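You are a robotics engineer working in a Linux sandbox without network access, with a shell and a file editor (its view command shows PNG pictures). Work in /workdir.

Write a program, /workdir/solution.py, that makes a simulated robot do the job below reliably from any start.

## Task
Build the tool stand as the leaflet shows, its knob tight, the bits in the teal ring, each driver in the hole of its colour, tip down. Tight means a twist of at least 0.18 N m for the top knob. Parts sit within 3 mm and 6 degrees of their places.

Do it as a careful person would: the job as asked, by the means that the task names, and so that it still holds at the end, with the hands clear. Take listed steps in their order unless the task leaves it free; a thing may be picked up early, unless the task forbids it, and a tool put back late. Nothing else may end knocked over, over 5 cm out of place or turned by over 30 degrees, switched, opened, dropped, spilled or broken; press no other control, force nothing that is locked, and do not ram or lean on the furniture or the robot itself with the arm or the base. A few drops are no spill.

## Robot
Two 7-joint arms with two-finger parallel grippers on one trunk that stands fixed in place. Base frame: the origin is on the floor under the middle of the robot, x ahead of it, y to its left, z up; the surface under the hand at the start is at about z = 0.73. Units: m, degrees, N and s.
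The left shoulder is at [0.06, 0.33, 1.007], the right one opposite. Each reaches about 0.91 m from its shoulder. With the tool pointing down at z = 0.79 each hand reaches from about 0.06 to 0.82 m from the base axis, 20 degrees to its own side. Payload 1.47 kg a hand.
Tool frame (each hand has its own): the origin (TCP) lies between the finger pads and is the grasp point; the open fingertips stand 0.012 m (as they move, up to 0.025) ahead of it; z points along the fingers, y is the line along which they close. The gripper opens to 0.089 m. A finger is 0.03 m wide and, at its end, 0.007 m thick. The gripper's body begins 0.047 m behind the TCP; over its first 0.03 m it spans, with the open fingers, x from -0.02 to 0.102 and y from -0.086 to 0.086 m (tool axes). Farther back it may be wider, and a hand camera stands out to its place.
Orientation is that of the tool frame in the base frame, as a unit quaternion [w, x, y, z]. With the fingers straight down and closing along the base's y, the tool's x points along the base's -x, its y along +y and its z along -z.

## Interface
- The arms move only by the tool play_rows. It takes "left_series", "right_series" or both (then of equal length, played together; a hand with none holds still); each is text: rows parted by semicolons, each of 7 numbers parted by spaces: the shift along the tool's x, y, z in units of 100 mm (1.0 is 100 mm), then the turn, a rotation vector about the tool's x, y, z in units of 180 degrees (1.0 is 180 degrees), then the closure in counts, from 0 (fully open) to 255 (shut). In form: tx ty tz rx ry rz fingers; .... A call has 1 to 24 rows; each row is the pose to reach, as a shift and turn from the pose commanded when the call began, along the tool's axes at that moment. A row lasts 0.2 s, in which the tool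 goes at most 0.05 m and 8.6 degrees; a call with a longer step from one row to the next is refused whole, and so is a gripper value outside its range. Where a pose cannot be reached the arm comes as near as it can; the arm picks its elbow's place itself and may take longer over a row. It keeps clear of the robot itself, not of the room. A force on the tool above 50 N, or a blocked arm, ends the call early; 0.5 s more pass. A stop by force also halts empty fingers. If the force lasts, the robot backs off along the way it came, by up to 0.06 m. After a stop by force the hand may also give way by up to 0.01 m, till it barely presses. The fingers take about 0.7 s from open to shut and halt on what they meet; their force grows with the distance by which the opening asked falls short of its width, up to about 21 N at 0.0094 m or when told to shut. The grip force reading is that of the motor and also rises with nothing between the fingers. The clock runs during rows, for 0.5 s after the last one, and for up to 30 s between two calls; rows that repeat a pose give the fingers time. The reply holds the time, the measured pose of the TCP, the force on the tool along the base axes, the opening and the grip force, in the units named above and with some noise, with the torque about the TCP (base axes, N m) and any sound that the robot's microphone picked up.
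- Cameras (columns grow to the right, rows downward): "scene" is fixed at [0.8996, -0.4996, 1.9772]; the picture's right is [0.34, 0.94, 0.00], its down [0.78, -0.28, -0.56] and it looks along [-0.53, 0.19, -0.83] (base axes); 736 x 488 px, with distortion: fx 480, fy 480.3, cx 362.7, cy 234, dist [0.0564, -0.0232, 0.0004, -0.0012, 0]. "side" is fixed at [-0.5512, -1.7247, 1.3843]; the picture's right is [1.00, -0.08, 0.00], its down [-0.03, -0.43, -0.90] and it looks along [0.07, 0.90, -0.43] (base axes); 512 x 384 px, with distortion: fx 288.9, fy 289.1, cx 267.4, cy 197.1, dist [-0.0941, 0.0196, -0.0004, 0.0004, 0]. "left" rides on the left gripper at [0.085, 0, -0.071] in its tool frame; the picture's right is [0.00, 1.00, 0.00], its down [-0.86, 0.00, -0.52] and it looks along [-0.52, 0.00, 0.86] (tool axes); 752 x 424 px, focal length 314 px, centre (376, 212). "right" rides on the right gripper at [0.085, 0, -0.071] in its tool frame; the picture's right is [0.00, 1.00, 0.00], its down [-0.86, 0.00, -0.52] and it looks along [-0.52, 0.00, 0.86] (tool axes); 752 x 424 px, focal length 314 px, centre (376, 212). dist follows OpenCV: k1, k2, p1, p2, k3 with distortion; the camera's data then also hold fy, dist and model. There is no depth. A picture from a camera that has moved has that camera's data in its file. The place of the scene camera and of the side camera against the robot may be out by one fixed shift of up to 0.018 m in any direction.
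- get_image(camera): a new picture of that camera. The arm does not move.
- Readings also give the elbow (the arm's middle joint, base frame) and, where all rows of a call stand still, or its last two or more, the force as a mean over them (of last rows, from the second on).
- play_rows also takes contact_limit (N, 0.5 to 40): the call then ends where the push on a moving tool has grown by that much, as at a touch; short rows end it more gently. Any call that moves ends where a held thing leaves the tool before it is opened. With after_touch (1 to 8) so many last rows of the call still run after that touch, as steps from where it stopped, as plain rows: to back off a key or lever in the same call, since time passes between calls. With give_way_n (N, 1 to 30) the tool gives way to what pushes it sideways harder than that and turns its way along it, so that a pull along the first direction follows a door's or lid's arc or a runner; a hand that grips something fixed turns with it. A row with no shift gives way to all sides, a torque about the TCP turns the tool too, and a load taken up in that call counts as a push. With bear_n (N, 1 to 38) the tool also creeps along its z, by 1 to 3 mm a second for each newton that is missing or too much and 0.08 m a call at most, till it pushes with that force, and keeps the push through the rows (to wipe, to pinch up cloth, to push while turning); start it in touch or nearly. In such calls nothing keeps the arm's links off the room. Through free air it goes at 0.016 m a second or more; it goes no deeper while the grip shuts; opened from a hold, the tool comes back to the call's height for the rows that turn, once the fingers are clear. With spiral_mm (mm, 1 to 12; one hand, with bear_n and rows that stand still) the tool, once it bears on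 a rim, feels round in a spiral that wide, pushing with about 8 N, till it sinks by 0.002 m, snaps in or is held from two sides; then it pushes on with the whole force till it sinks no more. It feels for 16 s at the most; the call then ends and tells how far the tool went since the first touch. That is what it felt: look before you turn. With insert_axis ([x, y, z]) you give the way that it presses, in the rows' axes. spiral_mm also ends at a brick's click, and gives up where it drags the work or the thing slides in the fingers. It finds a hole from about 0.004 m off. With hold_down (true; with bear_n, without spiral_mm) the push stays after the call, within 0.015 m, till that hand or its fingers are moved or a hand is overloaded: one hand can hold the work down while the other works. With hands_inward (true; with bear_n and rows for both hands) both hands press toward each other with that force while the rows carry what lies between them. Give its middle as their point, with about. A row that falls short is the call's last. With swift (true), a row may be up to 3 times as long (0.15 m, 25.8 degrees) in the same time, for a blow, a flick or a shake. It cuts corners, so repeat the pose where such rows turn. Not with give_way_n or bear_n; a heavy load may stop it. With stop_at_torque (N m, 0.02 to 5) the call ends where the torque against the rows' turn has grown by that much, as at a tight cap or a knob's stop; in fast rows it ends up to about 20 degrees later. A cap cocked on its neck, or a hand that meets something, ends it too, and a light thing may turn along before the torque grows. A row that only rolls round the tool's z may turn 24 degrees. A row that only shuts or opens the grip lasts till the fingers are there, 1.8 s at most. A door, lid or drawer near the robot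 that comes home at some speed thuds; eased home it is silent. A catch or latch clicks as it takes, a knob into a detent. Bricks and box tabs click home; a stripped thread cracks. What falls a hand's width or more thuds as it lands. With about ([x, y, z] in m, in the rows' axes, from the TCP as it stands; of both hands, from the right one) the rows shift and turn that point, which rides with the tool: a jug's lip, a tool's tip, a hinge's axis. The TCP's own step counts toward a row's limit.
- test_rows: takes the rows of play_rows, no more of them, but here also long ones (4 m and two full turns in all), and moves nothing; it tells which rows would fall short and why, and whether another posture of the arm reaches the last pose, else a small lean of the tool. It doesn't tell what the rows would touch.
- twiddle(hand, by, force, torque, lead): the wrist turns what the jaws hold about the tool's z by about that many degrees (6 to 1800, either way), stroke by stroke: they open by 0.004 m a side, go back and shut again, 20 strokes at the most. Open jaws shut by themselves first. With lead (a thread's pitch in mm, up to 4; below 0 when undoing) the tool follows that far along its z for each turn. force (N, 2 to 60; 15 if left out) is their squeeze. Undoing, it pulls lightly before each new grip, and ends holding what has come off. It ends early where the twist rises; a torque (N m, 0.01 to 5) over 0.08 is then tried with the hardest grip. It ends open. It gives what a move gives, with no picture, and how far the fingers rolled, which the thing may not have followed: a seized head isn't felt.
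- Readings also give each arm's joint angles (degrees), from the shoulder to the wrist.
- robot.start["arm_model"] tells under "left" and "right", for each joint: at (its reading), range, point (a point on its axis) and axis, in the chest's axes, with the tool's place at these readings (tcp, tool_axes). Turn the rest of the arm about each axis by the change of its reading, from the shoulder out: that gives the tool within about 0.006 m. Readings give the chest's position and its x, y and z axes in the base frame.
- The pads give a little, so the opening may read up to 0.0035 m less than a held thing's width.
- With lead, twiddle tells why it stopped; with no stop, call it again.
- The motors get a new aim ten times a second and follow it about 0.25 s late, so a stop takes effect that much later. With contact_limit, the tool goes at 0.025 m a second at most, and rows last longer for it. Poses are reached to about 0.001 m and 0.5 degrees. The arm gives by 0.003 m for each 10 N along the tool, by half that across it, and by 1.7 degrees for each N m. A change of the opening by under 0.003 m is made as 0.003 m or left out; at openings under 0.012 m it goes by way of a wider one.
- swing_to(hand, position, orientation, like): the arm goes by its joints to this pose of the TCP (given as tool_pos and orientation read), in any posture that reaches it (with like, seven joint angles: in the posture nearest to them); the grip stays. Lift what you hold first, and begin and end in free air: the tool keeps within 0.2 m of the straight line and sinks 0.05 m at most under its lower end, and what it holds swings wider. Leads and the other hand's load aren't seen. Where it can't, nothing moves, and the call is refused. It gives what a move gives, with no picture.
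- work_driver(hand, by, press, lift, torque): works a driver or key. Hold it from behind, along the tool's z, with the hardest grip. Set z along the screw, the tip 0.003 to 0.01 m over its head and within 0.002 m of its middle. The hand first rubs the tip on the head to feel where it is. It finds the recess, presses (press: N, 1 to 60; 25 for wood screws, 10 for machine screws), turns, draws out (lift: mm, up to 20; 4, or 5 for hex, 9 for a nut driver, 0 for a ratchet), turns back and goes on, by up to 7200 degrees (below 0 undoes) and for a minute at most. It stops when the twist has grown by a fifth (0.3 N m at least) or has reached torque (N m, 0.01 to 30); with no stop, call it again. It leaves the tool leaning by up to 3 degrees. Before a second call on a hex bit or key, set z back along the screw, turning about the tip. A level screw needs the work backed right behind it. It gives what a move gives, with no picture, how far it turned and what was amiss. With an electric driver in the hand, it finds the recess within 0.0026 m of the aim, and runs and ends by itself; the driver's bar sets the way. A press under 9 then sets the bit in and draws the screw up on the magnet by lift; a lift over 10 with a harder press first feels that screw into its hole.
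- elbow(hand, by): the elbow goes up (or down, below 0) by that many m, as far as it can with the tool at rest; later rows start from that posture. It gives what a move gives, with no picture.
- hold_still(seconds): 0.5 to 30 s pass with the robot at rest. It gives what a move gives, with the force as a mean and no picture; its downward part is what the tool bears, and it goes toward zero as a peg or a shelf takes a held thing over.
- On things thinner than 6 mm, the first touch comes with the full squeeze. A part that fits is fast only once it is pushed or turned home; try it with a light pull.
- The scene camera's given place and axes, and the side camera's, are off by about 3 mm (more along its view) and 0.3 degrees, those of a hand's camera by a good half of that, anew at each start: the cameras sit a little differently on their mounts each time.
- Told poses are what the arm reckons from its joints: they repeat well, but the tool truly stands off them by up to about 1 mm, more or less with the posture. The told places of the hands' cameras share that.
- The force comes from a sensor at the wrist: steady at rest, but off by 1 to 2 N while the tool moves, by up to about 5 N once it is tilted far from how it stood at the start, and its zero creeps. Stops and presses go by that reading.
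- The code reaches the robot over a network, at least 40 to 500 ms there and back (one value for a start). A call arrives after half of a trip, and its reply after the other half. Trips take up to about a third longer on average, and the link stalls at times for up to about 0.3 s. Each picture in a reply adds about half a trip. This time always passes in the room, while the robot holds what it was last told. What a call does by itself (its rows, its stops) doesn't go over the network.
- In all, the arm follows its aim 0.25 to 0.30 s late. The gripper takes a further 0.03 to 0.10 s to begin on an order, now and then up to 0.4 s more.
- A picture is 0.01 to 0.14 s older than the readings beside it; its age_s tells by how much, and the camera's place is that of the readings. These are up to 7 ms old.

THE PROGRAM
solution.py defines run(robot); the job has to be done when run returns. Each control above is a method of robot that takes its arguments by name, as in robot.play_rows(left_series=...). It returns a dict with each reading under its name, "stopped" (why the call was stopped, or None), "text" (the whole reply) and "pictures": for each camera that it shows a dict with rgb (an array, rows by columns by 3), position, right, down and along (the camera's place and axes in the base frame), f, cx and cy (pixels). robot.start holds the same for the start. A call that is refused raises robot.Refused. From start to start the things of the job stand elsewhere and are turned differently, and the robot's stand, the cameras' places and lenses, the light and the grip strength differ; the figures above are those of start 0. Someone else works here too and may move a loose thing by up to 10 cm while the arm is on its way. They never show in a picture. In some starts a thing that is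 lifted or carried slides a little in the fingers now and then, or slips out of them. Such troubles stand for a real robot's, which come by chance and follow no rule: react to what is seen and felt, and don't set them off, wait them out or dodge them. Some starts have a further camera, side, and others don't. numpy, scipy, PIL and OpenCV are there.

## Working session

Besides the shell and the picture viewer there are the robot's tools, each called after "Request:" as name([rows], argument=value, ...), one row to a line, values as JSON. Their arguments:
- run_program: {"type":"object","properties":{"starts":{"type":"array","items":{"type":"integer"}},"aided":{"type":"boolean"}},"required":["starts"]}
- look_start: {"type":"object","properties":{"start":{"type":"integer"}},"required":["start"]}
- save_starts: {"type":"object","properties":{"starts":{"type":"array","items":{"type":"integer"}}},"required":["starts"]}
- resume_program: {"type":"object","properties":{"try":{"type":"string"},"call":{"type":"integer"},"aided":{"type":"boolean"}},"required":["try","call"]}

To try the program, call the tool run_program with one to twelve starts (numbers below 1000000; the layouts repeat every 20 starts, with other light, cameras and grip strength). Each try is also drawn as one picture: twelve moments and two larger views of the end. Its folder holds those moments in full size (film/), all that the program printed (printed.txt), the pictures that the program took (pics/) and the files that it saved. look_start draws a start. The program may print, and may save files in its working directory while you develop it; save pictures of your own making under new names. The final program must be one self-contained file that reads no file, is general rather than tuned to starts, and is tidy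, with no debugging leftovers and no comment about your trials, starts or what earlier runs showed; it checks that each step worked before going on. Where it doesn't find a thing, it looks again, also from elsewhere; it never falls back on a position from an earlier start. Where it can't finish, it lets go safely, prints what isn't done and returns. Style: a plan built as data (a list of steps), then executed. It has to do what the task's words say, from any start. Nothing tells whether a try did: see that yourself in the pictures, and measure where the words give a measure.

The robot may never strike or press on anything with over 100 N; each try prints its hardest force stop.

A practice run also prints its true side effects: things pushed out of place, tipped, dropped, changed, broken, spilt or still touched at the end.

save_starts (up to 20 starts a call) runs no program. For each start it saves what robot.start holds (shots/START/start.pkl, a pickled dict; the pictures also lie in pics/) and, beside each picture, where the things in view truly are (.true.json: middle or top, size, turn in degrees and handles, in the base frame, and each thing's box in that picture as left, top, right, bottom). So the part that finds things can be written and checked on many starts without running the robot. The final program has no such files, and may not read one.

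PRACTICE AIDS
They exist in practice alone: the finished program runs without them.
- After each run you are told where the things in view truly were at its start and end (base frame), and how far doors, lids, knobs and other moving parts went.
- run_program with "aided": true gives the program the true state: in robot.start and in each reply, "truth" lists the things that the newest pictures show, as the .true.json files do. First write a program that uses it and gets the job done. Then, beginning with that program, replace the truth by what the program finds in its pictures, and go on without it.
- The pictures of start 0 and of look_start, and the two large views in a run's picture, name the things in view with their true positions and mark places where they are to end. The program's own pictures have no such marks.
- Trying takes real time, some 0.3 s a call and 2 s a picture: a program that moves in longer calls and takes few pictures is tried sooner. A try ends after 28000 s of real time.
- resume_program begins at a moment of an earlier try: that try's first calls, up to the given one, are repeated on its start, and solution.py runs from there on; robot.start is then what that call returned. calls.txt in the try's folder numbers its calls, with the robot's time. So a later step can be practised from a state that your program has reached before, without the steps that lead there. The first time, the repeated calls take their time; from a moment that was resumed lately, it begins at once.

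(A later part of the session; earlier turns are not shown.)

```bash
        """The height of the tallest thing within a margin of each point."""
        count = round(margin / self.CELL)
        if count not in self.widened:
            disc = cv2.getStructuringElement(cv2.MORPH_ELLIPSE, (2 * count + 1,) * 2)
            self.widened[count] = cv2.dilate(self.heights, disc)
        return self.widened[count][self.cells(points)]

    def room(self, points):
        """How far the bare table reaches round each point."""
        bare = np.uint8(self.heights < TABLE + MM)
        return cv2.distanceTransform(bare, cv2.DIST_L2, 5)[self.cells(points)] * self.CELL

    def shortfall(self, points, margin):
        """How far these points must rise to clear all that stands within a margin of them."""
        return float(np.max(self.under(points, margin) - points[:, 2]))

    def crowding(self, points):
        """0 with room all round, more where it is tight, infinite where the points would touch."""
        if self.shortfall(points, 0) > 0:
            return np.inf
        return sum(cost for margin, cost in ((2 * MM, 12), (4 * MM, 3), (6 * MM, 2), (12 * MM, 1.5), (24 * MM, 0.5))
                   if self.shortfall(points, margin) > 0)


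def within_a_row(a, b):
    step = step_between(a, b)
    return np.linalg.norm(step[:3]) < 0.036 and np.degrees(np.linalg.norm(step[3:])) < 8.1


def route(arm, start, end, wound, relief, points):
    """Poses from start to end: straight up, over whatever is or may come in the way, straight down."""
    def clear_height(pose):
        placed = carry(pose, points)
        return pose[2, 3] + max(0, relief.shortfall(placed, 12 * MM) + 0.012, TABLE + 0.04 - placed[:, 2].min())

    way = [start] + between(start, end, arm.sweep(start, end, wound), stride=0.01, twist=4)
    needed = np.array([clear_height(pose) for pose in way])
    needed = np.maximum(needed, np.maximum(np.r_[needed[1:], 0], np.r_[0, needed[:-1]]))
    heights = np.minimum(np.maximum.accumulate(needed), np.maximum.accumulate(needed[::-1])[::-1])
    for order in (slice(None), slice(None, None, -1)):
        slope = 0.02 * np.arange(len(way))
        heights[order] = np.maximum.accumulate(heights[order] + slope) - slope
    way = [raised(pose, height - pose[2, 3]) for pose, height in zip(way, heights)]
    poses = [start]
    for pose, following in zip(way, way[1:] + [None]):
        if len(poses) == 1 or following is None or not within_a_row(poses[-1], following):
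            poses += between(poses[-1], pose)
    return poses[1:] + between(poses[-1], end)


class Bench:
    """The arms, and where everything is as far as they have seen."""

    def __init__(self, robot):
        self.robot = robot
        self.arms = [Arm(robot, side) for side in ("left", "right")]
        self.base, self.rack = new_part("base", BASE, "fixed"), new_part("rack", RACK, "fixed")
        parts = [self.base, self.rack] + [new_part(name, kind) for name, kind in LOOSE_PARTS.items()]
        for word, kind, places in (("bit", BIT, RACK_BITS), ("driver", DRIVER, RACK_DRIVERS)):
            parts += [new_part(f"{word} {k + 1}", kind, "racked", shift(*np.array([*place, RACK_FLOOR]) * MM))
                      for k, place in enumerate(places)]
        self.parts = {part.name: part for part in parts}
        self.hole_colours = None

    @property
    def post(self):
        return None if self.base.pose is None else self.base.pose[:3, 3]

    def in_state(self, *states):
        return [part for part in self.parts.values() if part.state in states and part.pose is not None]

    def bodies(self, *left_out):
        return [part for part in self.in_state("fixed", "loose", "racked", "fallen", "placed") if part not in left_out]

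    def loads(self):
        return [Body(arm.load.shape, arm.pose @ arm.hold) for arm in self.arms if arm.load is not None]

    def fill_rack(self):
        for part in self.parts.values():
            if part.state == "racked":
                part.pose = self.rack.pose @ part.slot

    def relief(self, *left_out):
        """The leaflet leans back from behind the post, and from behind whatever lies there."""
        if self.post is None:
            return Relief([], None, 0.55)
        backs = [carry(part.pose, part.shape.points)[:, 0].max() + 0.02 * (part.state == "fallen")
                 for part in left_out if part.pose is not None]
        return Relief(self.bodies(*left_out), self.post, max([self.post[0] + MAT[0][1], *backs]))

    # ------------------------------------------------------------ moving about

    def other(self, arm):
        return self.arms[arm is self.arms[0]]

    def make_way(self, arm):
        if not self.resting(self.other(arm)):
            self.rest(self.other(arm))
        if arm.askew > 50 and arm.load is None:
            self.rest(arm)

    def travel(self, arm, end, opening=None, near=()):
        """Goes to a pose with the other arm out of the way; near names the parts that the hand may come close to."""
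        self.make_way(arm)
        self.fly(arm, end, opening, near)

    def way_to(self, arm, end, opening=None, near=()):
        return route(arm, arm.pose, end, arm.wound, self.relief(*near), arm.outline(opening or arm.opening))

    def fly(self, arm, end, opening=None, near=()):
        """The fingers open or close on the way only once the hand is clear of what it was near."""
        poses = self.way_to(arm, end, opening, near)
        if opening is not None:
            if self.relief().shortfall(carry(arm.pose, hand_points(opening)), 6 * MM) > 0:
                arm.follow(poses[:max(1, np.argmax([pose[2, 3] for pose in poses]) + 1)])
                poses = self.way_to(arm, end, opening, near)
            arm.set_opening(opening)
        stop = arm.follow(poses)
        if stop:
            raise Mishap(f"the {arm.side} arm stopped on its way: {stop}")

    def resting(self, arm):
        return np.linalg.norm(arm.pose[:3, 3] - arm.rest_pose[:3, 3]) < 0.02

    def rest(self, arm):
        try:
            self.fly(arm, arm.rest_pose)
        except Mishap:
            arm.move(raised(arm.pose, max(0, 1.0 - arm.pose[2, 3])))
        if arm.askew > 15 or not self.resting(arm):
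            arm.swing(arm.rest_pose)

    # ------------------------------------------------------------ looking

    def look(self, arm):
        return arm.look().balance((0.5, 0.0) if self.post is None else self.post)

    def nearest_arms(self, place):
        return sorted(self.arms, key=lambda arm: np.linalg.norm(arm.shoulder - place) + 0.15 * self.resting(arm))

    def views_of(self, place, height, arms, swings=(25, 75, 130)):
        """Pictures of a place from this height above it, taken from one side after another."""
        for arm, swing in itertools.product(arms, swings):
            heading = arm.bearing(shift(*place) @ DOWN) + arm.sense * swing
            pose = tool_at(place + [*polar(-0.3 * height + 0.025, heading), height], heading, 0)
            if arm.strain(pose) < np.inf:
                self.travel(arm, pose, FULL_OPENING)
                yield self.look(arm)

    def overviews(self):
        """Pictures of the whole mat, the most useful first."""
        left, right = self.arms
        for arm, x, y, z, heading, tilt in [
                (left, -0.10, 0.13, 1.00, 5, 15), (right, -0.10, -0.19, 1.00, -5, 15),
                (right, 0.0, -0.33, 0.98, -25, 5), (left, -0.03, 0.06, 0.98, -10, 5),
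                (left, -0.02, 0.28, 0.97, 30, 10), (left, -0.17, 0.2, 0.97, 20, 20),
                (right, -0.17, -0.08, 0.97, 0, 20), (right, -0.05, -0.10, 0.99, -40, 0)]:
            pose = tool_at((self.post[0] + x, self.post[1] + y, z), heading, tilt)
            if arm.winding(pose, 0) < 12:
                pose = tool_at(pose[:3, 3], arm.bearing(pose) + 20 * arm.sense, tilt)
            if arm.strain(pose) < np.inf:
                self.travel(arm, pose, FULL_OPENING)
                yield self.look(arm)

    def views_round(self, targets, count, clearance):
        """Pictures of these points, each from as near as there is room and from where it adds most to the others."""
        relief, hand, bodies, options = self.relief(), hand_points(FULL_OPENING), self.bodies(), []
        for heading, tilt, distance in itertools.product(range(0, 360, 20), (10, -10, -35), (0.13, 0.16, 0.2, 0.24, 0.3)):
            aim = CAMERA_MOUNT[:3, 3] + distance * carry(turn(Y, -20), Z)
            pose = tool_at(targets.mean(0), heading, tilt) @ shift(*-aim)
            points = carry(pose, hand)
            if relief.shortfall(points, 12 * MM) > -0.012 or points[:, 2].min() < TABLE + clearance:
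                continue
            view = self.arms[0].view_at(pose)
            worth = view.shows(targets, bodies) / np.linalg.norm(view.eye - targets, axis=1)
            options += [(arm, pose, unit(view.eye - targets), worth / (1 + arm.strain(pose) / 10))
                        for arm in self.arms if arm.strain(pose) < 8]
        while options and count:
            options.sort(key=lambda option: option[3].sum() * (0.75 if self.resting(option[0]) else 1))
            arm, pose, sights, seen = options.pop()
            self.make_way(arm)
            if arm.can_follow(self.way_to(arm, pose, FULL_OPENING)):
                self.fly(arm, pose, FULL_OPENING)
                yield self.look(arm)
                count -= 1
                for _, _, others, worth in options:
                    worth *= np.where(seen > 0, np.clip(np.linalg.norm(others - sights, axis=1), 0.1, 0.7), 1)

    # ------------------------------------------------------------ keeping track of things

    def track(self, parts, pictures, doubt, enough=0.5):
        """Moves these parts, as one, to where the pictures show them; tells whether they do."""
        found = fit_about(shift(*parts[0].middle), parts, pictures, doubt, self.bodies(*parts) + self.loads())
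        clear = found.support > enough and found.points > 8
        for part in parts * clear:
            part.pose = found.pose @ part.pose
        return clear

    def track_rack(self, picture):
        self.track([self.rack], [picture], FIXED)
        self.fill_rack()

    def track_stand(self, pictures):
        """The stand is loose on the mat; the bits and drivers in it go along without being fitted."""
        before, placed = self.base.pose, self.in_state("placed")
        seen = self.track([self.base] + [part for part in placed if part.kind.stout is None], pictures, RESTING, 0.45)
        for part in placed:
            if part.kind.stout is not None:
                part.pose = self.base.pose @ inverse(before) @ part.pose
        return seen

    def measure_stand(self, arm):
        """Finds the stand from close by, in this arm's own reckoning."""
        pictures = list(self.views_of(self.post, 0.175, [arm], (15, 70)))
        if self.track_stand(pictures):
            return
        stand = [self.base] + self.in_state("placed")
        group, shifts = Group(stand, self.base.pose), grid((0, 0), (-0.12, 0.12), (-0.12, 0.12), 2 * MM) - TABLE * Z
        pose = shift(*shifts[sum(picture.rate(group, self.base.pose, shifts) for picture in pictures).argmax()]) @ self.base.pose
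        pose = max((pose @ turn(Z, degrees) for degrees in range(-40, 41, 2)),
                   key=lambda turned: sum(picture.rate(group, turned, np.zeros((1, 3)))[0] for picture in pictures))
        for part, member in zip(stand, group.members):
            part.pose = pose @ member.pose
        if not self.track_stand(pictures):
            raise Mishap("the stand is not clearly seen")

    def read_colours(self, spots, pictures):
        """Names eight colours; each of the spots gives the points of its colour for a picture."""
        samples = [[] for _ in spots]
        for picture in pictures:
            for found, place in zip(samples, spots):
                points = place(picture)
                points = points[picture.shows(points, self.bodies())]
                found += list(picture.colours(points)) if len(points) else []
            if all(len(found) >= 12 for found in samples):
                colours = [np.median(found, 0) for found in samples]
                log("colours", name_colours(colours))
                return name_colours(colours)
        raise Mishap("not all colours can be seen")


# ---------------------------------------------------------------- finding things

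def spot(bench, part, pictures, places):
    """Looks for an upright part at these places; keeps its pose if it is clearly there."""
    kind, others, best = part.kind, bench.bodies(part), (0.62, None)
    for picture in pictures:
        for pose in search(kind, [np.eye(4)], places, picture):
            pose = fit(kind.shape, pose, [picture], (4, 4, 0.3, 0.1, 0.1, 3), reaches=(3, 1.5), turning=False).pose
            if any(np.linalg.norm(other.pose[:2, 3] - pose[:2, 3]) < 0.8 * (other.kind.radius + kind.radius) * MM
                   for other in others if other.kind not in (RACK, BIT, DRIVER)):
                continue
            if kind.keyed:
                pose = best_turn(kind.shape, pose, [picture], others)
            found = fit(kind.shape, pose, [picture], (4, 4, 0.5, 0.1, 0.1, 4), others, reaches=(3, 2, 1, 1))
            tint = colour_match(np.median(picture.colours(carry(found.pose, kind.shape.spots)), 0), kind.colour)
            merit = found.support * (0.5 + 0.5 * tint) * min(1, found.points / 50)
            if merit > best[0]:
                best = merit, found.pose
    log("spot", part.name, round(best[0], 2), None if best[1] is None else (best[1][:3, 3] / MM, round(yaw_of(best[1]))))
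    if best[1] is not None:
        part.pose = best[1]
    return best[1] is not None


def find_fixtures(bench):
    """Measures how the cameras sit on the hands, and finds the base and the rack."""
    shots = {arm: [arm.first_shot] for arm in bench.arms}
    places = grid((0, 0), (0.25, 0.75), (-0.45, 0.35), 3 * MM)
    for arm in bench.arms:
        arm.set_opening(FULL_OPENING)
        arm.move(raised(arm.pose, max(0, 1.04 - arm.pose[2, 3])))
        arm.swing(tool_at((0.36, 0.3 * arm.sense, 1.05), 15 * arm.sense))
    for x, y, tilt in ((0.38, 0.2, 12), (0.30, 0.15, 15), (0.46, 0.15, 5)):
        pictures = []
        for arm in bench.arms:
            arm.move(tool_at((x, y * arm.sense, 1.03), 0, tilt))
            shots[arm].append(arm.shoot())
            arm.mount = measure_mount(shots[arm])
            pictures.append(Picture(shots[arm][-1], arm.mount, arm.opening).balance((0.5, 0.0)))
        for fixture in (bench.base, bench.rack):
            if fixture.pose is None:
                spot(bench, fixture, pictures, places)
        if bench.base.pose is not None and bench.rack.pose is not None:
            return bench.fill_rack()
    raise Mishap("the base or the rack was not found")


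def find_loose(bench, wanted):
    """Looks from one place after another until all these parts are found."""
    places = grid(bench.post, (-0.25, 0.2), (-0.40, 0.40), 3 * MM)
    for picture in bench.overviews():
        for part in wanted:
            if part.pose is None:
                spot(bench, part, [picture], places)
        if all(part.pose is not None for part in wanted):
            return


def find_moved(bench, part):
    """Looks round the place where a loose part was, then all over the bench."""
    before, part.pose = part.pose, None
    if before is not None:
        place = np.r_[before[:2, 3], TABLE]
        for picture in bench.views_of(place, 0.21, bench.nearest_arms(place)[:1], (25, 75)):
            if spot(bench, part, [picture], grid(place, (-0.13, 0.13), (-0.13, 0.13), 2.5 * MM)):
                break
    if part.pose is None:
        find_loose(bench, [part])
    if part.pose is None:
        raise Mishap(f"the {part.name} is nowhere to be seen")
    part.state = "loose"


def streaks_in(bench, pictures, part, place):
    views = []
    for picture in pictures:
        bench.track_rack(picture)
        bench.track_stand([picture])
        views.append(Streaks(picture, bench.bodies(), part, place))
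    return views


def within(bench, part, place, radius):
    """Tells which points lie this near the place, short of the leaflet and off where the part was missed twice."""
    def allowed(points):
        missed = sum(np.linalg.norm(points - miss, axis=-1) < 0.3 * part.kind.height * MM for miss in part.misses)
        near = np.linalg.norm(points[:, :2] - place[:2], axis=-1) < radius
        return near & (missed < 2) & (points[:, 0] < bench.post[0] + 0.155) & (np.abs(points[:, 1] - bench.post[1]) < 0.35)
    return allowed


def look_closer(bench, part, middle, axis, ground):
    """Checks a suspect from close by; keeps the part's pose if it is there."""
    kind = part.kind
    line = middle + np.outer(np.linspace(-0.5, 0.5, 9) * kind.height * MM, axis)
    line[:, 2] = np.maximum(line[:, 2], TABLE + 2 * MM)
    views = streaks_in(bench, bench.views_round(line, 3, max(0.04, line[:, 2].max() - TABLE + 0.02)), part, middle)
    if len(views) < 2:
        return False
    merit, middle, axis = search_rod(kind, views, ground, within(bench, part, middle, 0.3 * kind.height * MM + 0.02))
    log("closer", round(merit, 2), None if middle is None else (middle / MM).round(), axis)
    if merit < 0.2 * len(views):
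        return False
    found = fit_rod(kind, middle, axis, [view.picture for view in views], bench.bodies(), ground)
    if found.support > 0.5:
        part.pose, part.state = found.pose, "fallen"
    return found.support > 0.5


def find_fallen(bench, part):
    """Looks for a bit or driver in widening circles round the place where it was lost."""
    place, length = np.r_[part.middle[:2], TABLE], part.kind.height * MM
    relief, views = Relief(bench.bodies(), None, 1.0), []
    for radius in (0.045 + 0.7 * length, 0.11 + 0.7 * length, 0.6):
        targets = grid(place, (-radius, radius), (-radius, radius), radius / 4.5)
        targets = targets[within(bench, part, place, radius)(targets)]
        targets[:, 2] = relief.under(targets) + 4 * MM
        pictures = bench.views_round(targets, 4, max(0.04, length)) if radius < 0.5 else bench.overviews()
        views += streaks_in(bench, pictures, part, place)
        for _ in range(3):
            merit, middle, axis = search_rod(part.kind, views, lambda points: relief.under(points, 2 * MM),
                                             within(bench, part, place, radius))
            log("suspect", round(merit, 2), None if middle is None else (middle / MM).round(), axis)
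            if merit < 0.35:
                break
            if look_closer(bench, part, middle, axis, relief.under):
                return
            part.misses += [middle] * 2
    part.misses.clear()
    raise Mishap(f"the {part.name} is nowhere to be seen")


def find_again(bench, part):
    """A bit or driver that was let slip right over its hole in the rack is first felt for there."""
    if part.slot is None:
        return find_moved(bench, part)
    if not part.misses and np.linalg.norm((bench.rack.pose @ part.slot - part.pose)[:2, 3]) < 3 * MM:
        part.state = "racked"
        return bench.fill_rack()
    return find_fallen(bench, part)
E
cat > src/g_skills.py <<'E'


# ---------------------------------------------------------------- choosing how to hold a part

@dataclass(frozen=True)
class Seat:
    """Where a part belongs: a place (mm) on a host, and how far above it the part begins to go in."""
    host: str
    place: tuple
    depth: float

    def pose(self, bench):
        return bench.parts[self.host].pose @ shift(*np.array(self.place) * MM)


def grasp(kind, about, grip):
    """The tool's pose on a part, in the part's frame."""
    on_axis = tool_at((0, 0, grip.height * MM), about, grip.tilt)
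    return on_axis @ shift(-grip.offset * MM, 0, grip.depth * MM - fingertip(kind.width * MM))


def hold_of(kind, about, grip):
    """The part's pose in the tool's frame; a round part is taken to be turned as suits the tool."""
    return inverse(grasp(kind, about if kind.keyed else 0, grip))


def gape(kind):
    """The opening with which the fingers come down on a part."""
    return (kind.width + (18 if kind.stout is None else 8)) * MM


def let_go_width(kind):
    return (kind.width + 8) * MM


def swept(kind, opening):
    return np.r_[hand_points(kind.width * MM), hand_points(opening)]


def ways_to_seat(bench, arm, kind, hold, seat, relief):
    """The costs and turns at which a part so held can go into its seat, the best first."""
    hand, ways = swept(kind, let_go_width(kind)), []
    for about in [0] if kind.keyed else range(0, 360, 10):
        tool = seat.pose(bench) @ turn(Z, about) @ inverse(hold)
        cost = arm.strain(tool) + arm.strain(raised(tool, seat.depth * MM + 0.02))
        if cost < np.inf and lean_of(tool @ DOWN) < 35:
            ways.append((cost + relief.crowding(carry(tool, hand)), about))
    return sorted(way for way in ways if way[0] < np.inf)


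def choose_turn(bench, arm, kind, hold, seat, start, relief):
    """The best of the ways to seat a part that the arm can follow from this start, or None."""
    points, tried = np.r_[swept(kind, let_go_width(kind)), carry(hold, kind.shape.points)], []
    for _, about in ways_to_seat(bench, arm, kind, hold, seat, relief):
        if len(tried) < 6 and all(abs(wrapped(about - other)) > 25 for other in tried):
            tried.append(about)
            tool = seat.pose(bench) @ turn(Z, about) @ inverse(hold)
            over = raised(tool, seat.depth * MM + 0.012)
            poses = [] if start is arm.pose else route(arm, arm.pose, start, arm.wound, relief, points[:0:-50])
            poses += route(arm, start, over, arm.winding(start, arm.wound) if start is arm.pose else arm.winding(start), relief, points)
            if arm.can_follow(poses + between(over, tool)):
                return about
    return None


def ways_to_receive(kind, hold):
    """The costs, turns and grips with which a second hand can take a part so held."""
    hand, ways = swept(kind, gape(kind)), []
    for grip, about in itertools.product(kind.grips, (0, 180)):
        room = min(distance_from_hand(opening, carry(hold @ grasp(kind, about, grip) @ shift(z=-back), hand))
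                   for opening in (kind.width * MM, let_go_width(kind)) for back in (0, 0.02))
        if room > 2 * MM:
            ways.append((grip.cost + 4 * MM / room, about, grip))
    return ways


def choose_pick(bench, part, seat):
    """The arm, turn and grip with which a part is best picked up on its way to its seat, or None."""
    kind, relief, hand = part.kind, bench.relief(part), swept(part.kind, gape(part.kind))
    options, onward = [], {}
    for grip in [*kind.grips, *kind.odd_grips]:
        detour = None
        for about in range(0, 360, 10):
            tool = part.pose @ grasp(kind, about, grip)
            if lean_of(tool @ DOWN) > 48 or abs(tool[2, 1]) > 0.35:
                continue
            room = relief.crowding(carry(tool, hand)) + grip.cost + 10 * abs(tool[2, 1]) + lean_of(tool @ DOWN) / 30
            for arm in bench.arms:
                cost = room + arm.strain(tool) + arm.strain(raised(tool, 0.06)) + 0.5 * bench.resting(arm)
                if cost < np.inf:
                    hold, key = hold_of(kind, about, grip), (arm, grip, about * kind.keyed)
                    if key not in onward:
                        onward[key] = ways_to_seat(bench, arm, kind, hold, seat, relief)
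                    detour = detour or (22 if kind.stout and ways_to_receive(kind, hold) else 32)
                    options += [(cost + seating, True, arm, about, grip) for seating, _ in onward[key][:1]]
                    options.append((cost + detour, False, arm, about, grip))
    tried = []
    for cost, direct, arm, about, grip in sorted(options, key=lambda option: option[0]):
        if len(tried) > 30 or any((direct, arm, grip.tilt) == other[:3] and abs(wrapped(about - other[3])) < 25 for other in tried):
            continue
        tried.append((direct, arm, grip.tilt, about))
        bench.make_way(arm)
        tool = part.pose @ grasp(kind, about, grip)
        log("option", round(cost, 1), direct, arm.side, about, grip)
        if arm.can_follow(route(arm, arm.pose, tool, arm.wound, relief, hand)) and not (
                direct and choose_turn(bench, arm, kind, hold_of(kind, about, grip), seat, tool, relief) is None):
            return arm, about, grip
    return None


# ---------------------------------------------------------------- handling parts

MEETING_PLACE = (0.37, 0.0, 0.96)


def still_holds(arm):
    return arm.opening > 0.5 * arm.load.kind.width * MM


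def close_on(arm, part, about, grip):
    """Shuts the fingers; tells whether they hold the part, and if so notes how."""
    kind = part.kind
    arm.grip(0)
    log("gripped", arm.opening, arm.force)
    if not max(0.55 * kind.width, kind.width - 4.5) < arm.opening / MM < kind.width + 2:
        arm.grip(gape(kind))
        return False
    arm.hold = hold_of(kind, about, grip)
    gripped = np.array([0, 0, grip.height * MM])
    arm.hold[:3, 3] += (carry(inverse(arm.pose) @ part.pose, gripped) - carry(arm.hold, gripped)) * (1, 0, 1)
    part.state, arm.load = "held", part
    return True


def lose(part, text):
    part.state = "lost"
    part.misses.append(part.middle)
    return Mishap(text)


def pick(bench, part, arm, about, grip):
    kind, on_part = part.kind, grasp(part.kind, about, grip)
    tips = carry(part.pose @ on_part, hand_points(gape(kind)))[:, 2].min()
    clear = min(carry(part.pose, kind.shape.points)[:, 2].max() - tips, 0.025)
    bench.travel(arm, raised(part.pose @ on_part, clear + (0.012 if part.state == "racked" else 0.03)), gape(kind), [part])
    picture = bench.look(arm)
    if part.state == "racked":
        bench.track_rack(picture)
    elif part.state == "fallen":
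        bench.track([part], [picture], (1, 1, 0.2, 0.1, 0.1, 1), 0.6)
    elif not bench.track([part], [picture], RESTING[:5] + (2 if kind.keyed else 0.01,), 0.55):
        raise lose(part, f"the {part.name} is not where it was")
    target = part.pose @ on_part
    back = unit(Z - target[:3, 1] * target[2, 1])
    grazing = bench.relief(part).shortfall(carry(target, hand_points(gape(kind))), 0) > -1.5 * MM
    poses = between(arm.pose, shift(*(clear + 5 * MM) * back) @ target, stride=4 * MM)
    poses += between(poses[-1], shift(*4 * MM * back) @ target, stride=4 * MM)
    poses += between(poses[-1], raised(target, -1.2 * MM * grazing), stride=(1 if grazing else 4) * MM)
    if arm.follow(poses, contact_limit=5) and np.linalg.norm(arm.pose[:3, 3] - target[:3, 3]) > 2.5 * MM:
        raise lose(part, f"the fingers met something on their way to the {part.name}")
    racked = part.state == "racked"
    if not close_on(arm, part, about, grip):
        raise lose(part, f"the fingers missed the {part.name}")
    part.misses.clear()
    if lean_of(part.pose) > 30:
        draw_out(bench, arm, part)
    arm.move(raised(arm.pose, 0.056 if racked and kind is DRIVER else 0.02), stride=0.01)
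    check_hold(arm, bench.look(arm))


def draw_out(bench, arm, part):
    """Draws a part that was picked up lying from under whatever is above it."""
    relief, start = bench.relief(), raised(arm.pose, 4 * MM)
    load, hand = carry(start @ arm.hold, part.shape.points), carry(start, hand_points(arm.opening))
    for distance, direction in itertools.product(np.arange(0, 0.1, 0.005), range(0, 360, 20)):
        way = np.r_[polar(distance, direction), 0]
        if relief.shortfall(load + way, 0) < 0 and all(relief.shortfall(hand + share * way, 0) < 0 for share in (0.3, 0.6, 1)):
            log("draw out", distance, direction)
            if distance:
                arm.move(start, shift(*way) @ start, stride=4 * MM, contact_limit=5)
            return


def check_hold(arm, picture):
    """Makes sure that the part is still held, and sees how far it has slid; a bit hardly shows between the pads."""
    part = arm.load
    if not still_holds(arm):
        raise Mishap(f"the {part.name} slipped out of the fingers")
    if part.kind is not BIT:
        doubt = (2, 1, 2, 2, 2, 2) if part.kind.keyed else (2, 0.2, 2, 0.3, 3, 0.01)
        found = fit_about(picture.tool @ shift(z=0.015), [Body(part.shape, picture.tool @ arm.hold)], [picture], doubt)
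        if found.support > 0.5:
            arm.hold = inverse(picture.tool) @ found.pose @ picture.tool @ arm.hold


def choose_meeting(bench, giver):
    """The pose in the air at which the other hand can best take over the part, with its turn and grip; or None."""
    kind, taker, options = giver.load.kind, bench.other(giver), []
    for cost, about, grip in ways_to_receive(kind, giver.hold):
        given, taken = inverse(giver.hold), grasp(kind, about, grip)
        down = given[:3, 2] + taken[:3, 2]
        for heading, lean in itertools.product(range(0, 360, 15), (-15, 0, 15)):
            pose = shift(*MEETING_PLACE) @ turn(Z, heading) @ turn(Y, np.degrees(np.arctan2(down[0], -down[2])) + lean)
            pose = pose @ shift(z=-grip.height * MM)
            crossed = sum(arm.sense * (pose @ tool)[1, 2] + 1 for arm, tool in ((giver, given), (taker, taken)))
            strain = giver.strain(pose @ given) + taker.strain(pose @ taken) + taker.strain(pose @ taken @ shift(z=-0.1))
            options.append((cost + strain + 6 * crossed + abs(lean) / 15, pose, about, grip))
    bench.make_way(giver)
    for cost, pose, about, grip in sorted(options, key=lambda option: option[0])[:20]:
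        target = pose @ grasp(kind, about, grip)
        log("meeting", round(cost, 1), pose[:3, 2], about, grip)
        if cost < np.inf and giver.can_follow(bench.way_to(giver, pose @ inverse(giver.hold))) and \
                taker.can_follow(bench.way_to(taker, target @ shift(z=-0.1)) + between(target @ shift(z=-0.1), target)):
            return pose, about, grip
    return None


def hand_over(bench, giver, pose, about, grip):
    """The other hand takes the part by its top, so that it can be put in upright."""
    part, taker = giver.load, bench.other(giver)
    on_part = grasp(part.kind, about, grip)
    bench.travel(giver, pose @ inverse(giver.hold))
    check_hold(giver, bench.look(giver))
    part.pose = giver.pose @ giver.hold
    bench.fly(taker, part.pose @ on_part @ shift(z=-0.1), gape(part.kind))
    pictures = []
    for side in (-0.03, 0.03):
        taker.move(part.pose @ on_part @ shift(y=side, z=-0.05))
        pictures.append(bench.look(taker))
    frame = part.pose @ shift(z=grip.height * MM)
    found = fit_about(frame, [part], pictures, (2, 2, 2, 1, 2, 0.01), [Body(finger_shape(giver.opening), giver.pose)])
    if found.support > 0.4:
        part.pose = found.pose @ part.pose
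    target = part.pose @ on_part
    taker.move(target @ shift(z=-0.03))
    met = taker.move(target, stride=3 * MM, contact_limit=6) and np.linalg.norm(taker.pose[:3, 3] - target[:3, 3]) > 3 * MM
    if met or not close_on(taker, part, about, grip):
        taker.move(taker.pose @ shift(z=-0.1))
        raise Mishap(f"the {part.name} could not be handed over")
    giver.load = None
    giver.grip(let_go_width(part.kind))
    giver.move(giver.pose @ shift(z=-0.015), stride=5 * MM)
    giver.move(giver.pose @ shift(z=-0.08))
    check_hold(taker, bench.look(taker))


def let_go(arm, state):
    part = arm.load
    part.pose, part.state, arm.load = arm.pose @ arm.hold, state, None
    arm.grip(let_go_width(part.kind))
    arm.move(raised(arm.pose, 0.045), stride=0.01)


def put_down(bench, arm):
    """Sets the held part on the open mat: standing if it can, else lying; a keyed part turned as on the post."""
    part, relief = arm.load, bench.relief()
    tilt = np.degrees(np.arctan2(-arm.hold[0, 2], -arm.hold[2, 2])) * -1
    if part.kind is DRIVER or abs(tilt) > 40:
        tilt = np.clip(tilt - np.copysign(90, tilt), -50, 50)
    rim = max(part.kind.radius, part.kind.height / 2) * MM + 0.025
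    places = grid(bench.post, *((low + rim, high - rim) for low, high in MAT), 0.02)
    worth = np.minimum(relief.room(places), rim + 0.07) - 0.1 * np.linalg.norm(places - arm.shoulder + 0.3 * X * -1, axis=1)
    points, options = arm.outline(let_go_width(part.kind)), []
    for place, heading in itertools.product(places[np.argsort(-worth)[:6]], range(0, 360, 15)):
        tool = tool_at((0, 0, 0), heading, tilt)
        middle = carry(tool @ arm.hold, (0, 0, part.kind.height / 2 * MM))
        tool[:3, 3] = place - (*middle[:2], carry(tool, points)[:, 2].min() - 0.5 * MM)
        askew = abs(wrapped(yaw_of(tool @ arm.hold) - yaw_of(bench.base.pose))) * part.kind.keyed
        options.append((arm.strain(tool) + relief.crowding(carry(tool, points)) + askew / 15, tool))
    bench.make_way(arm)
    for cost, tool in sorted(options, key=lambda option: option[0])[:12]:
        if cost < np.inf and arm.can_follow(bench.way_to(arm, tool)):
            bench.fly(arm, raised(tool, 0.015))
            arm.move(raised(tool, -3 * MM), stride=2 * MM, contact_limit=4)
            return let_go(arm, "lost")
    raise Mishap(f"there is no room to put the {part.name} down")


def in_seat(bench, part, seat):
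    pose = seat.pose(bench)
    off = part.middle - carry(pose, (0, 0, part.kind.height / 2 * MM))
    return np.linalg.norm(off) < 2.5 * MM and lean_of(part.pose) < 5


def take(bench, part, seat):
    """Gets the part into a hand that can seat it; returns that arm and the turn at which it does."""
    for _ in range(6):
        arm = next((arm for arm in bench.arms if arm.load is part), None)
        if arm is None:
            if part.pose is None or part.state == "lost":
                find_again(bench, part)
            choice = choose_pick(bench, part, seat)
            if choice is None:
                raise lose(part, f"there is no room to grip the {part.name}")
            arm = choice[0]
            if seat.host == "base":
                bench.measure_stand(arm)
            pick(bench, part, *choice)
        about = choose_turn(bench, arm, part.kind, arm.hold, seat, arm.pose, bench.relief())
        if about is not None:
            return arm, about
        meeting = choose_meeting(bench, arm)
        if meeting is None:
            put_down(bench, arm)
        else:
            hand_over(bench, arm, *meeting)
    raise Mishap(f"no grip on the {part.name} suits its seat")


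def bring(bench, part, seat):
    """Carries the part to just above its seat and looks at both; returns the arm and the tool's pose once it is in."""
    arm, about = take(bench, part, seat)
    bench.travel(arm, raised(seat.pose(bench) @ turn(Z, about) @ inverse(arm.hold), seat.depth * MM + 0.012))
    picture = bench.look(arm)
    check_hold(arm, picture)
    if part.kind not in (WELL_DISC, COLOUR_DISC, BIT_RING):
        bench.track_stand([picture])
    if part.kind.stout:
        bench.track([bench.parts[seat.host]], [picture], (0.5, 0.5, 0.3, 0.05, 0.05, 1))
    return arm, seat.pose(bench) @ turn(Z, about) @ inverse(arm.hold)


def gap_over(arm, seated):
    return (arm.pose[2, 3] - seated[2, 3]) / MM


def lower(arm, seated, depth):
    """Lowers the held part until it bears; returns how far (mm) it stays above its seat."""
    poses = between(arm.pose, raised(seated, (depth + 3) * MM), stride=3 * MM)
    poses += between(poses[-1], raised(seated, 3 * MM), stride=(1.5 if depth < 20 else 3) * MM)
    poses += between(poses[-1], raised(seated, -4 * MM), stride=1 * MM)
    stop = arm.follow(poses, contact_limit=5)
    log("lower", bool(stop), (arm.pose[:3, 3] - seated[:3, 3]) / MM, arm.force, arm.torque)
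    return gap_over(arm, seated)


def lower_on(arm, seated):
    """A bump on the way stops a part that is free to go on, so it is lowered again as long as it sinks."""
    gap, before = gap_over(arm, seated), np.inf
    while 1.5 < gap < before - 0.7 and still_holds(arm):
        arm.move(raised(arm.pose, -(gap + 4) * MM), stride=(1 if gap < 10 else 2) * MM, contact_limit=6)
        gap, before = gap_over(arm, seated), gap
        log("lower on", (arm.pose[:3, 3] - seated[:3, 3]) / MM, arm.force, arm.torque)
    return gap


def feel_in(arm, seated, width):
    """Feels round for the opening with the held part and lowers it; returns how far (mm) it stays above its seat."""
    arm.follow([arm.pose] * 2, bear_n=8, spiral_mm=width, insert_axis=(-arm.pose[2, :3]).tolist())
    log("spiral", (arm.pose[:3, 3] - seated[:3, 3]) / MM, arm.force, arm.torque)
    return lower_on(arm, seated)


def check_placed(bench, arm, part, seat):
    part.pose = seat.pose(bench)
    picture = bench.look(arm)
    bench.track_stand([picture])
    bench.track([part], [picture], (1, 1, 2, 0.1, 0.1, 2) if part.kind.keyed else (1, 1, 2, 2, 2, 0.01))
    if not part.kind.keyed:
        part.pose = seat.pose(bench)


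def insert(bench, part, seat):
    arm, seated = bring(bench, part, seat)
    lower(arm, seated, seat.depth)
    gap = lower_on(arm, seated)
    if gap > 2.5 and still_holds(arm):
        gap = feel_in(arm, seated, 2 if part.kind is DRIVER else 3.5)
    if gap > 2.5 or not still_holds(arm):
        arm.move(raised(arm.pose, max(seat.depth - gap + 8, 5) * MM), stride=5 * MM)
        raise Mishap(f"the {part.name} did not go home")
    let_go(arm, "placed")
    check_placed(bench, arm, part, seat)
E
cat > src/h_plan.py <<'E'


# ---------------------------------------------------------------- the steps

def survey(bench, step):
    if bench.base.pose is None or bench.rack.pose is None:
        find_fixtures(bench)
    find_loose(bench, [bench.parts[name] for name in LOOSE_PARTS])


def fit_part(bench, step):
    insert(bench, bench.parts[step.part], step.seat)


def screw_on(bench, step):
    part = bench.parts[step.part]
    arm, seated = bring(bench, part, step.seat)
    lower(arm, seated, step.seat.depth)
    for _ in range(5):
        reply = arm.read(bench.robot.twiddle(hand=arm.side, by=1800, force=15, torque=KNOB_TORQUE, lead=1.0))
        log("TW", (arm.pose[:3, 3] - seated[:3, 3]) / MM, arm.torque)
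        if "torque asked" in (reply["stopped"] or ""):
            break
    let_go(arm, "placed")
    check_placed(bench, arm, part, step.seat)


def read_hole_colours(bench, step):
    disc = bench.parts["colour disc"]
    rings = [carry(disc.pose, np.c_[polar(8.1, np.arange(0, 360, 15)) + hole, np.full(24, 6)] * MM) for hole in DRIVER_HOLES]
    place = disc.pose[:3, 3]
    bench.hole_colours = bench.read_colours([lambda picture, ring=ring: ring for ring in rings],
                                            bench.views_of(place, 0.12, bench.nearest_arms(place)))


def read_driver_colours(bench, step):
    drivers = [part for part in bench.parts.values() if part.kind is DRIVER]

    def handle(driver, picture):
        axis = carry(driver.pose, np.outer(np.arange(62, 108, 2), Z) * MM)
        return axis + 4.6 * MM * unit((picture.eye - axis) * (1, 1, 0))

    def pictures():
        place = np.mean([driver.pose[:3, 3] for driver in drivers], 0) + 0.08 * Z
        for picture in bench.views_of(place - 0.05 * X, 0.12, bench.nearest_arms(place), (15, 50, 100)):
            bench.track_rack(picture)
            yield picture

    names = bench.read_colours([lambda picture, driver=driver: handle(driver, picture) for driver in drivers], pictures())
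    for driver, name in zip(drivers, names):
        driver.colour = name


def fit_driver(bench, step):
    colour = bench.hole_colours[step.part]
    insert(bench, next(part for part in bench.parts.values() if part.colour == colour), step.seat)


# ---------------------------------------------------------------- the plan

KNOB_TORQUE = 0.26
TRIES = 8


@dataclass(frozen=True)
class Step:
    text: str
    action: callable
    part: object = None
    seat: Seat = None


def on_post(height):
    return Seat("base", (0, 0, BASE_TOP + height), STUD_TOP - BASE_TOP - height)


PLAN = [
    Step("find the parts", survey),
    Step("put the well disc on the post", fit_part, "well disc", on_post(0)),
    Step("put the spacer tube on the post", fit_part, "spacer tube", on_post(28)),
    Step("put the colour disc on the post", fit_part, "colour disc", on_post(58)),
    Step("read the colours of the holes", read_hole_colours),
    Step("put the teal ring on the post", fit_part, "teal ring", on_post(80)),
    Step("screw the knob tight", screw_on, "knob", Seat("teal ring", (0, 0, 22), 8)),
    *[Step(f"put bit {6 - k} in the teal ring", fit_part, f"bit {6 - k}", Seat("teal ring", (*BIT_HOLES[hole], 4), 6))
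      for k, hole in enumerate((1, 0, 2, 5, 3, 4))],
    Step("read the colours of the drivers", read_driver_colours),
    *[Step(f"put the matching driver in hole {hole + 1}", fit_driver, hole, Seat("colour disc", (*DRIVER_HOLES[hole], -53.6), 60))
      for hole in (1, 2, 0, 3, 7, 4, 6, 5)],
]


def recover(bench):
    """Notes what has left a hand, and takes empty hands up from the work."""
    for arm in bench.arms:
        if arm.load is not None and not still_holds(arm):
            part, arm.load = arm.load, None
            part.pose, part.state = arm.pose @ arm.hold, "lost"
        if arm.load is None and not bench.resting(arm):
            arm.move(raised(arm.pose, 0.04), stride=0.01)


def attempt(bench, step):
    log("==", step.text)
    log(dump(bench))
    for _ in range(TRIES):
        try:
            step.action(bench, step)
            return True
        except Mishap as mishap:
            print(f"{step.text}: {mishap}")
            recover(bench)
    return False


def run(robot):
    bench = Bench(robot)
    for step in PLAN:
        if not attempt(bench, step):
            print("not done:", step.text)
            break
    for arm in bench.arms:
        bench.rest(arm)
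E
python3 - <<'E'
p='/workdir/devhook.py'; s=open(p).read()
s=s.replace("for b in [_B[0].base, _B[0].rack, *_B[0].parts.values()]","for b in _B[0].parts.values()").replace("for b in [bench.base, bench.rack, *bench.parts.values()]","for b in bench.parts.values()")
s=s.replace('"hold", "place_turn")}, a.load and a.load.name, bench.base_seen_by.get(a))','"hold")}, a.load and a.load.name, None)').replace("        if seen is not None: bench.base_seen_by[a] = seen\n","")
s=s.replace('''                log(f"   #{s.n} pic {c}", extra)''','''                for q in _B[0].in_state("lost", "fallen"):
                    if q.kind.stout and rep.get("truth"):
                        known = [b.middle for b in _B[0].bodies(q)]
                        for t in rep["truth"]:
                            if ("spare" if q.kind is BIT else "driver") in t["name"] and min(np.linalg.norm(k - t["centre"]) for k in known) > 0.006:
                                extra += f" TRUE {t['centre']} tilt {t['tilt']}"
                log(f"   #{s.n} pic {c}", extra)''')
open(p,'w').write(s)
E
cat > v/inject.py <<'E'
# fault injection: each listed part is let fall once on its first carry
_rng=np.random.default_rng(globals().get('SEED',1)); _done=set(); _fly=Bench.fly
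def _fly2(s, arm, end, opening=None, near=()):
    p=arm.load
    if p is None or p.name in _done or not any(p.name.startswith(w) for w in DROPS) or _rng.uniform()>globals().get('RATE',1):
        if p is not None: _done.add(p.name)
        return _fly(s, arm, end, opening, near)
    _done.add(p.name)
    poses=s.way_to(arm,end); k=min(21,int(len(poses)*_rng.uniform(*globals().get('SPAN',(0.1,0.8)))))
    rows=arm.rows(poses[:k+2]); key=list(rows)[0]; c=int(255*(1-(p.kind.width+14)/88.8))
    rr=[r if i<k else r.rsplit(' ',1)[0]+f' {c}' for i,r in enumerate(rows[key].split(';'))]
    arm.read(s.robot.play_rows(**{key:';'.join(rr)})); arm.grip(0)
    log("DROP",p.name,((poses[k]@arm.hold)[:3,3]-s.post)/MM)
    raise Mishap("dropped on purpose")
Bench.fly=_fly2
_att=attempt
def attempt(bench, step):
    if not _att(bench, step):
        _print("FAILED", step.text)
        for a in bench.arms:
            if a.load: a.load=None; a.grip(0.05)
        for q in bench.in_state("lost","held"): q.state="gone"
    return True
E
cat > v/x.py <<'E'
STATE='012_start1/s100.pkl'; OFFSET=100; DROPS=['bit']; SEED=1; TRIES=3
PLAN[:]=PLAN[7:10]
E
python3 build.py v/x.py v/inject.py && python3 -m pyflakes solution.py | grep -v "undefined name '\(log\|SC\|STATE\|dump\)'" | head
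```

```text
python3.13: No module named pyflakes
```

Request:
resume_program(try="012_start1", call=100, aided=true)

```text
start 1: the program ran to its end; ended at 353 s after 0 calls; force stops 0; side effects: none; picture: runs/014_start1/film.png
truly, at the start (base frame, m): well disc middle [0.349, 0.34, 0.744], turned -117.0 degrees; spacer tube middle [0.358, 0.012, 0.745], turned 55.0 degrees; colour disc middle [0.536, 0.297, 0.741], turned -100.0 degrees; bit ring middle [0.341, -0.132, 0.741], turned 103.0 degrees; precision driver middle [0.564, -0.077, 0.795], turned -90.0 degrees; precision driver middle [0.526, -0.113, 0.795], turned -90.0 degrees; precision driver middle [0.564, -0.149, 0.795], turned -90.0 degrees; precision driver middle [0.526, -0.041, 0.795], turned -90.0 degrees; precision driver middle [0.526, -0.149, 0.795], turned -90.0 degrees; precision driver middle [0.564, -0.113, 0.795], turned -90.0 degrees; precision driver middle [0.526, -0.077, 0.795], turned -90.0 degrees; precision driver middle [0.564, -0.041, 0.795], turned -90.0 degrees; spare bit middle [0.448, -0.032, 0.748], turned -90.0 degrees; spare bit middle [0.448, -0.057, 0.748], turned -90.0 degrees; spare bit middle [0.448, -0.082, 0.748], turned -90.0 degrees; spare bit middle [0.448, -0.107, 0.748], turned -90.0 degrees
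truly, at the end (base frame, m): well disc middle [0.49, 0.11, 0.762], turned -92.0 degrees; colour disc middle [0.49, 0.11, 0.817], turned -91.0 degrees; bit ring middle [0.49, 0.11, 0.839], turned -89.0 degrees; precision driver middle [0.564, -0.077, 0.795], turned -90.0 degrees; precision driver middle [0.526, -0.113, 0.795], turned -90.0 degrees; precision driver middle [0.564, -0.149, 0.795], turned -90.0 degrees; precision driver middle [0.526, -0.041, 0.795], turned -90.0 degrees; precision driver middle [0.526, -0.149, 0.795], turned -90.0 degrees; precision driver middle [0.564, -0.113, 0.795], turned -90.0 degrees; precision driver middle [0.526, -0.077, 0.795], turned -90.0 degrees; precision driver middle [0.564, -0.041, 0.795], turned -90.0 degrees; top knob middle [0.49, 0.11, 0.861], turned -14.0 degrees; stand foot middle [0.49, 0.11, 0.794], turned -90.0 degrees; stand leaflet middle [0.766, 0.053, 0.863], turned -95.0 degrees; vibration motor middle [0.34, -0.36, 0.743], turned -90.0 degrees; large camera middle [0.34, -0.305, 0.744], turned -90.0 degrees
Traceback (most recent call last):
  File "solution.py", line 1976, in run
    _run(_Rec(robot))
    ~~~~^^^^^^^^^^^^^
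  File "solution.py", line 1891, in run
    bench = Bench(robot)
  File "solution.py", line 1966, in _init2
    _init(s, r); _B.append(s)
    ~~~~~^^^^^^
  File "solution.py", line 1076, in __init__
    self.arms = [Arm(robot, side) for side in ("left", "right")]
                 ~~~^^^^^^^^^^^^^
  File "solution.py", line 851, in __init__
    self.first_shot = robot.start["pictures"][side]
                      ~~~~~~~~~~~~~~~~~~~~~~~^^^^^^
KeyError: 'left'
```

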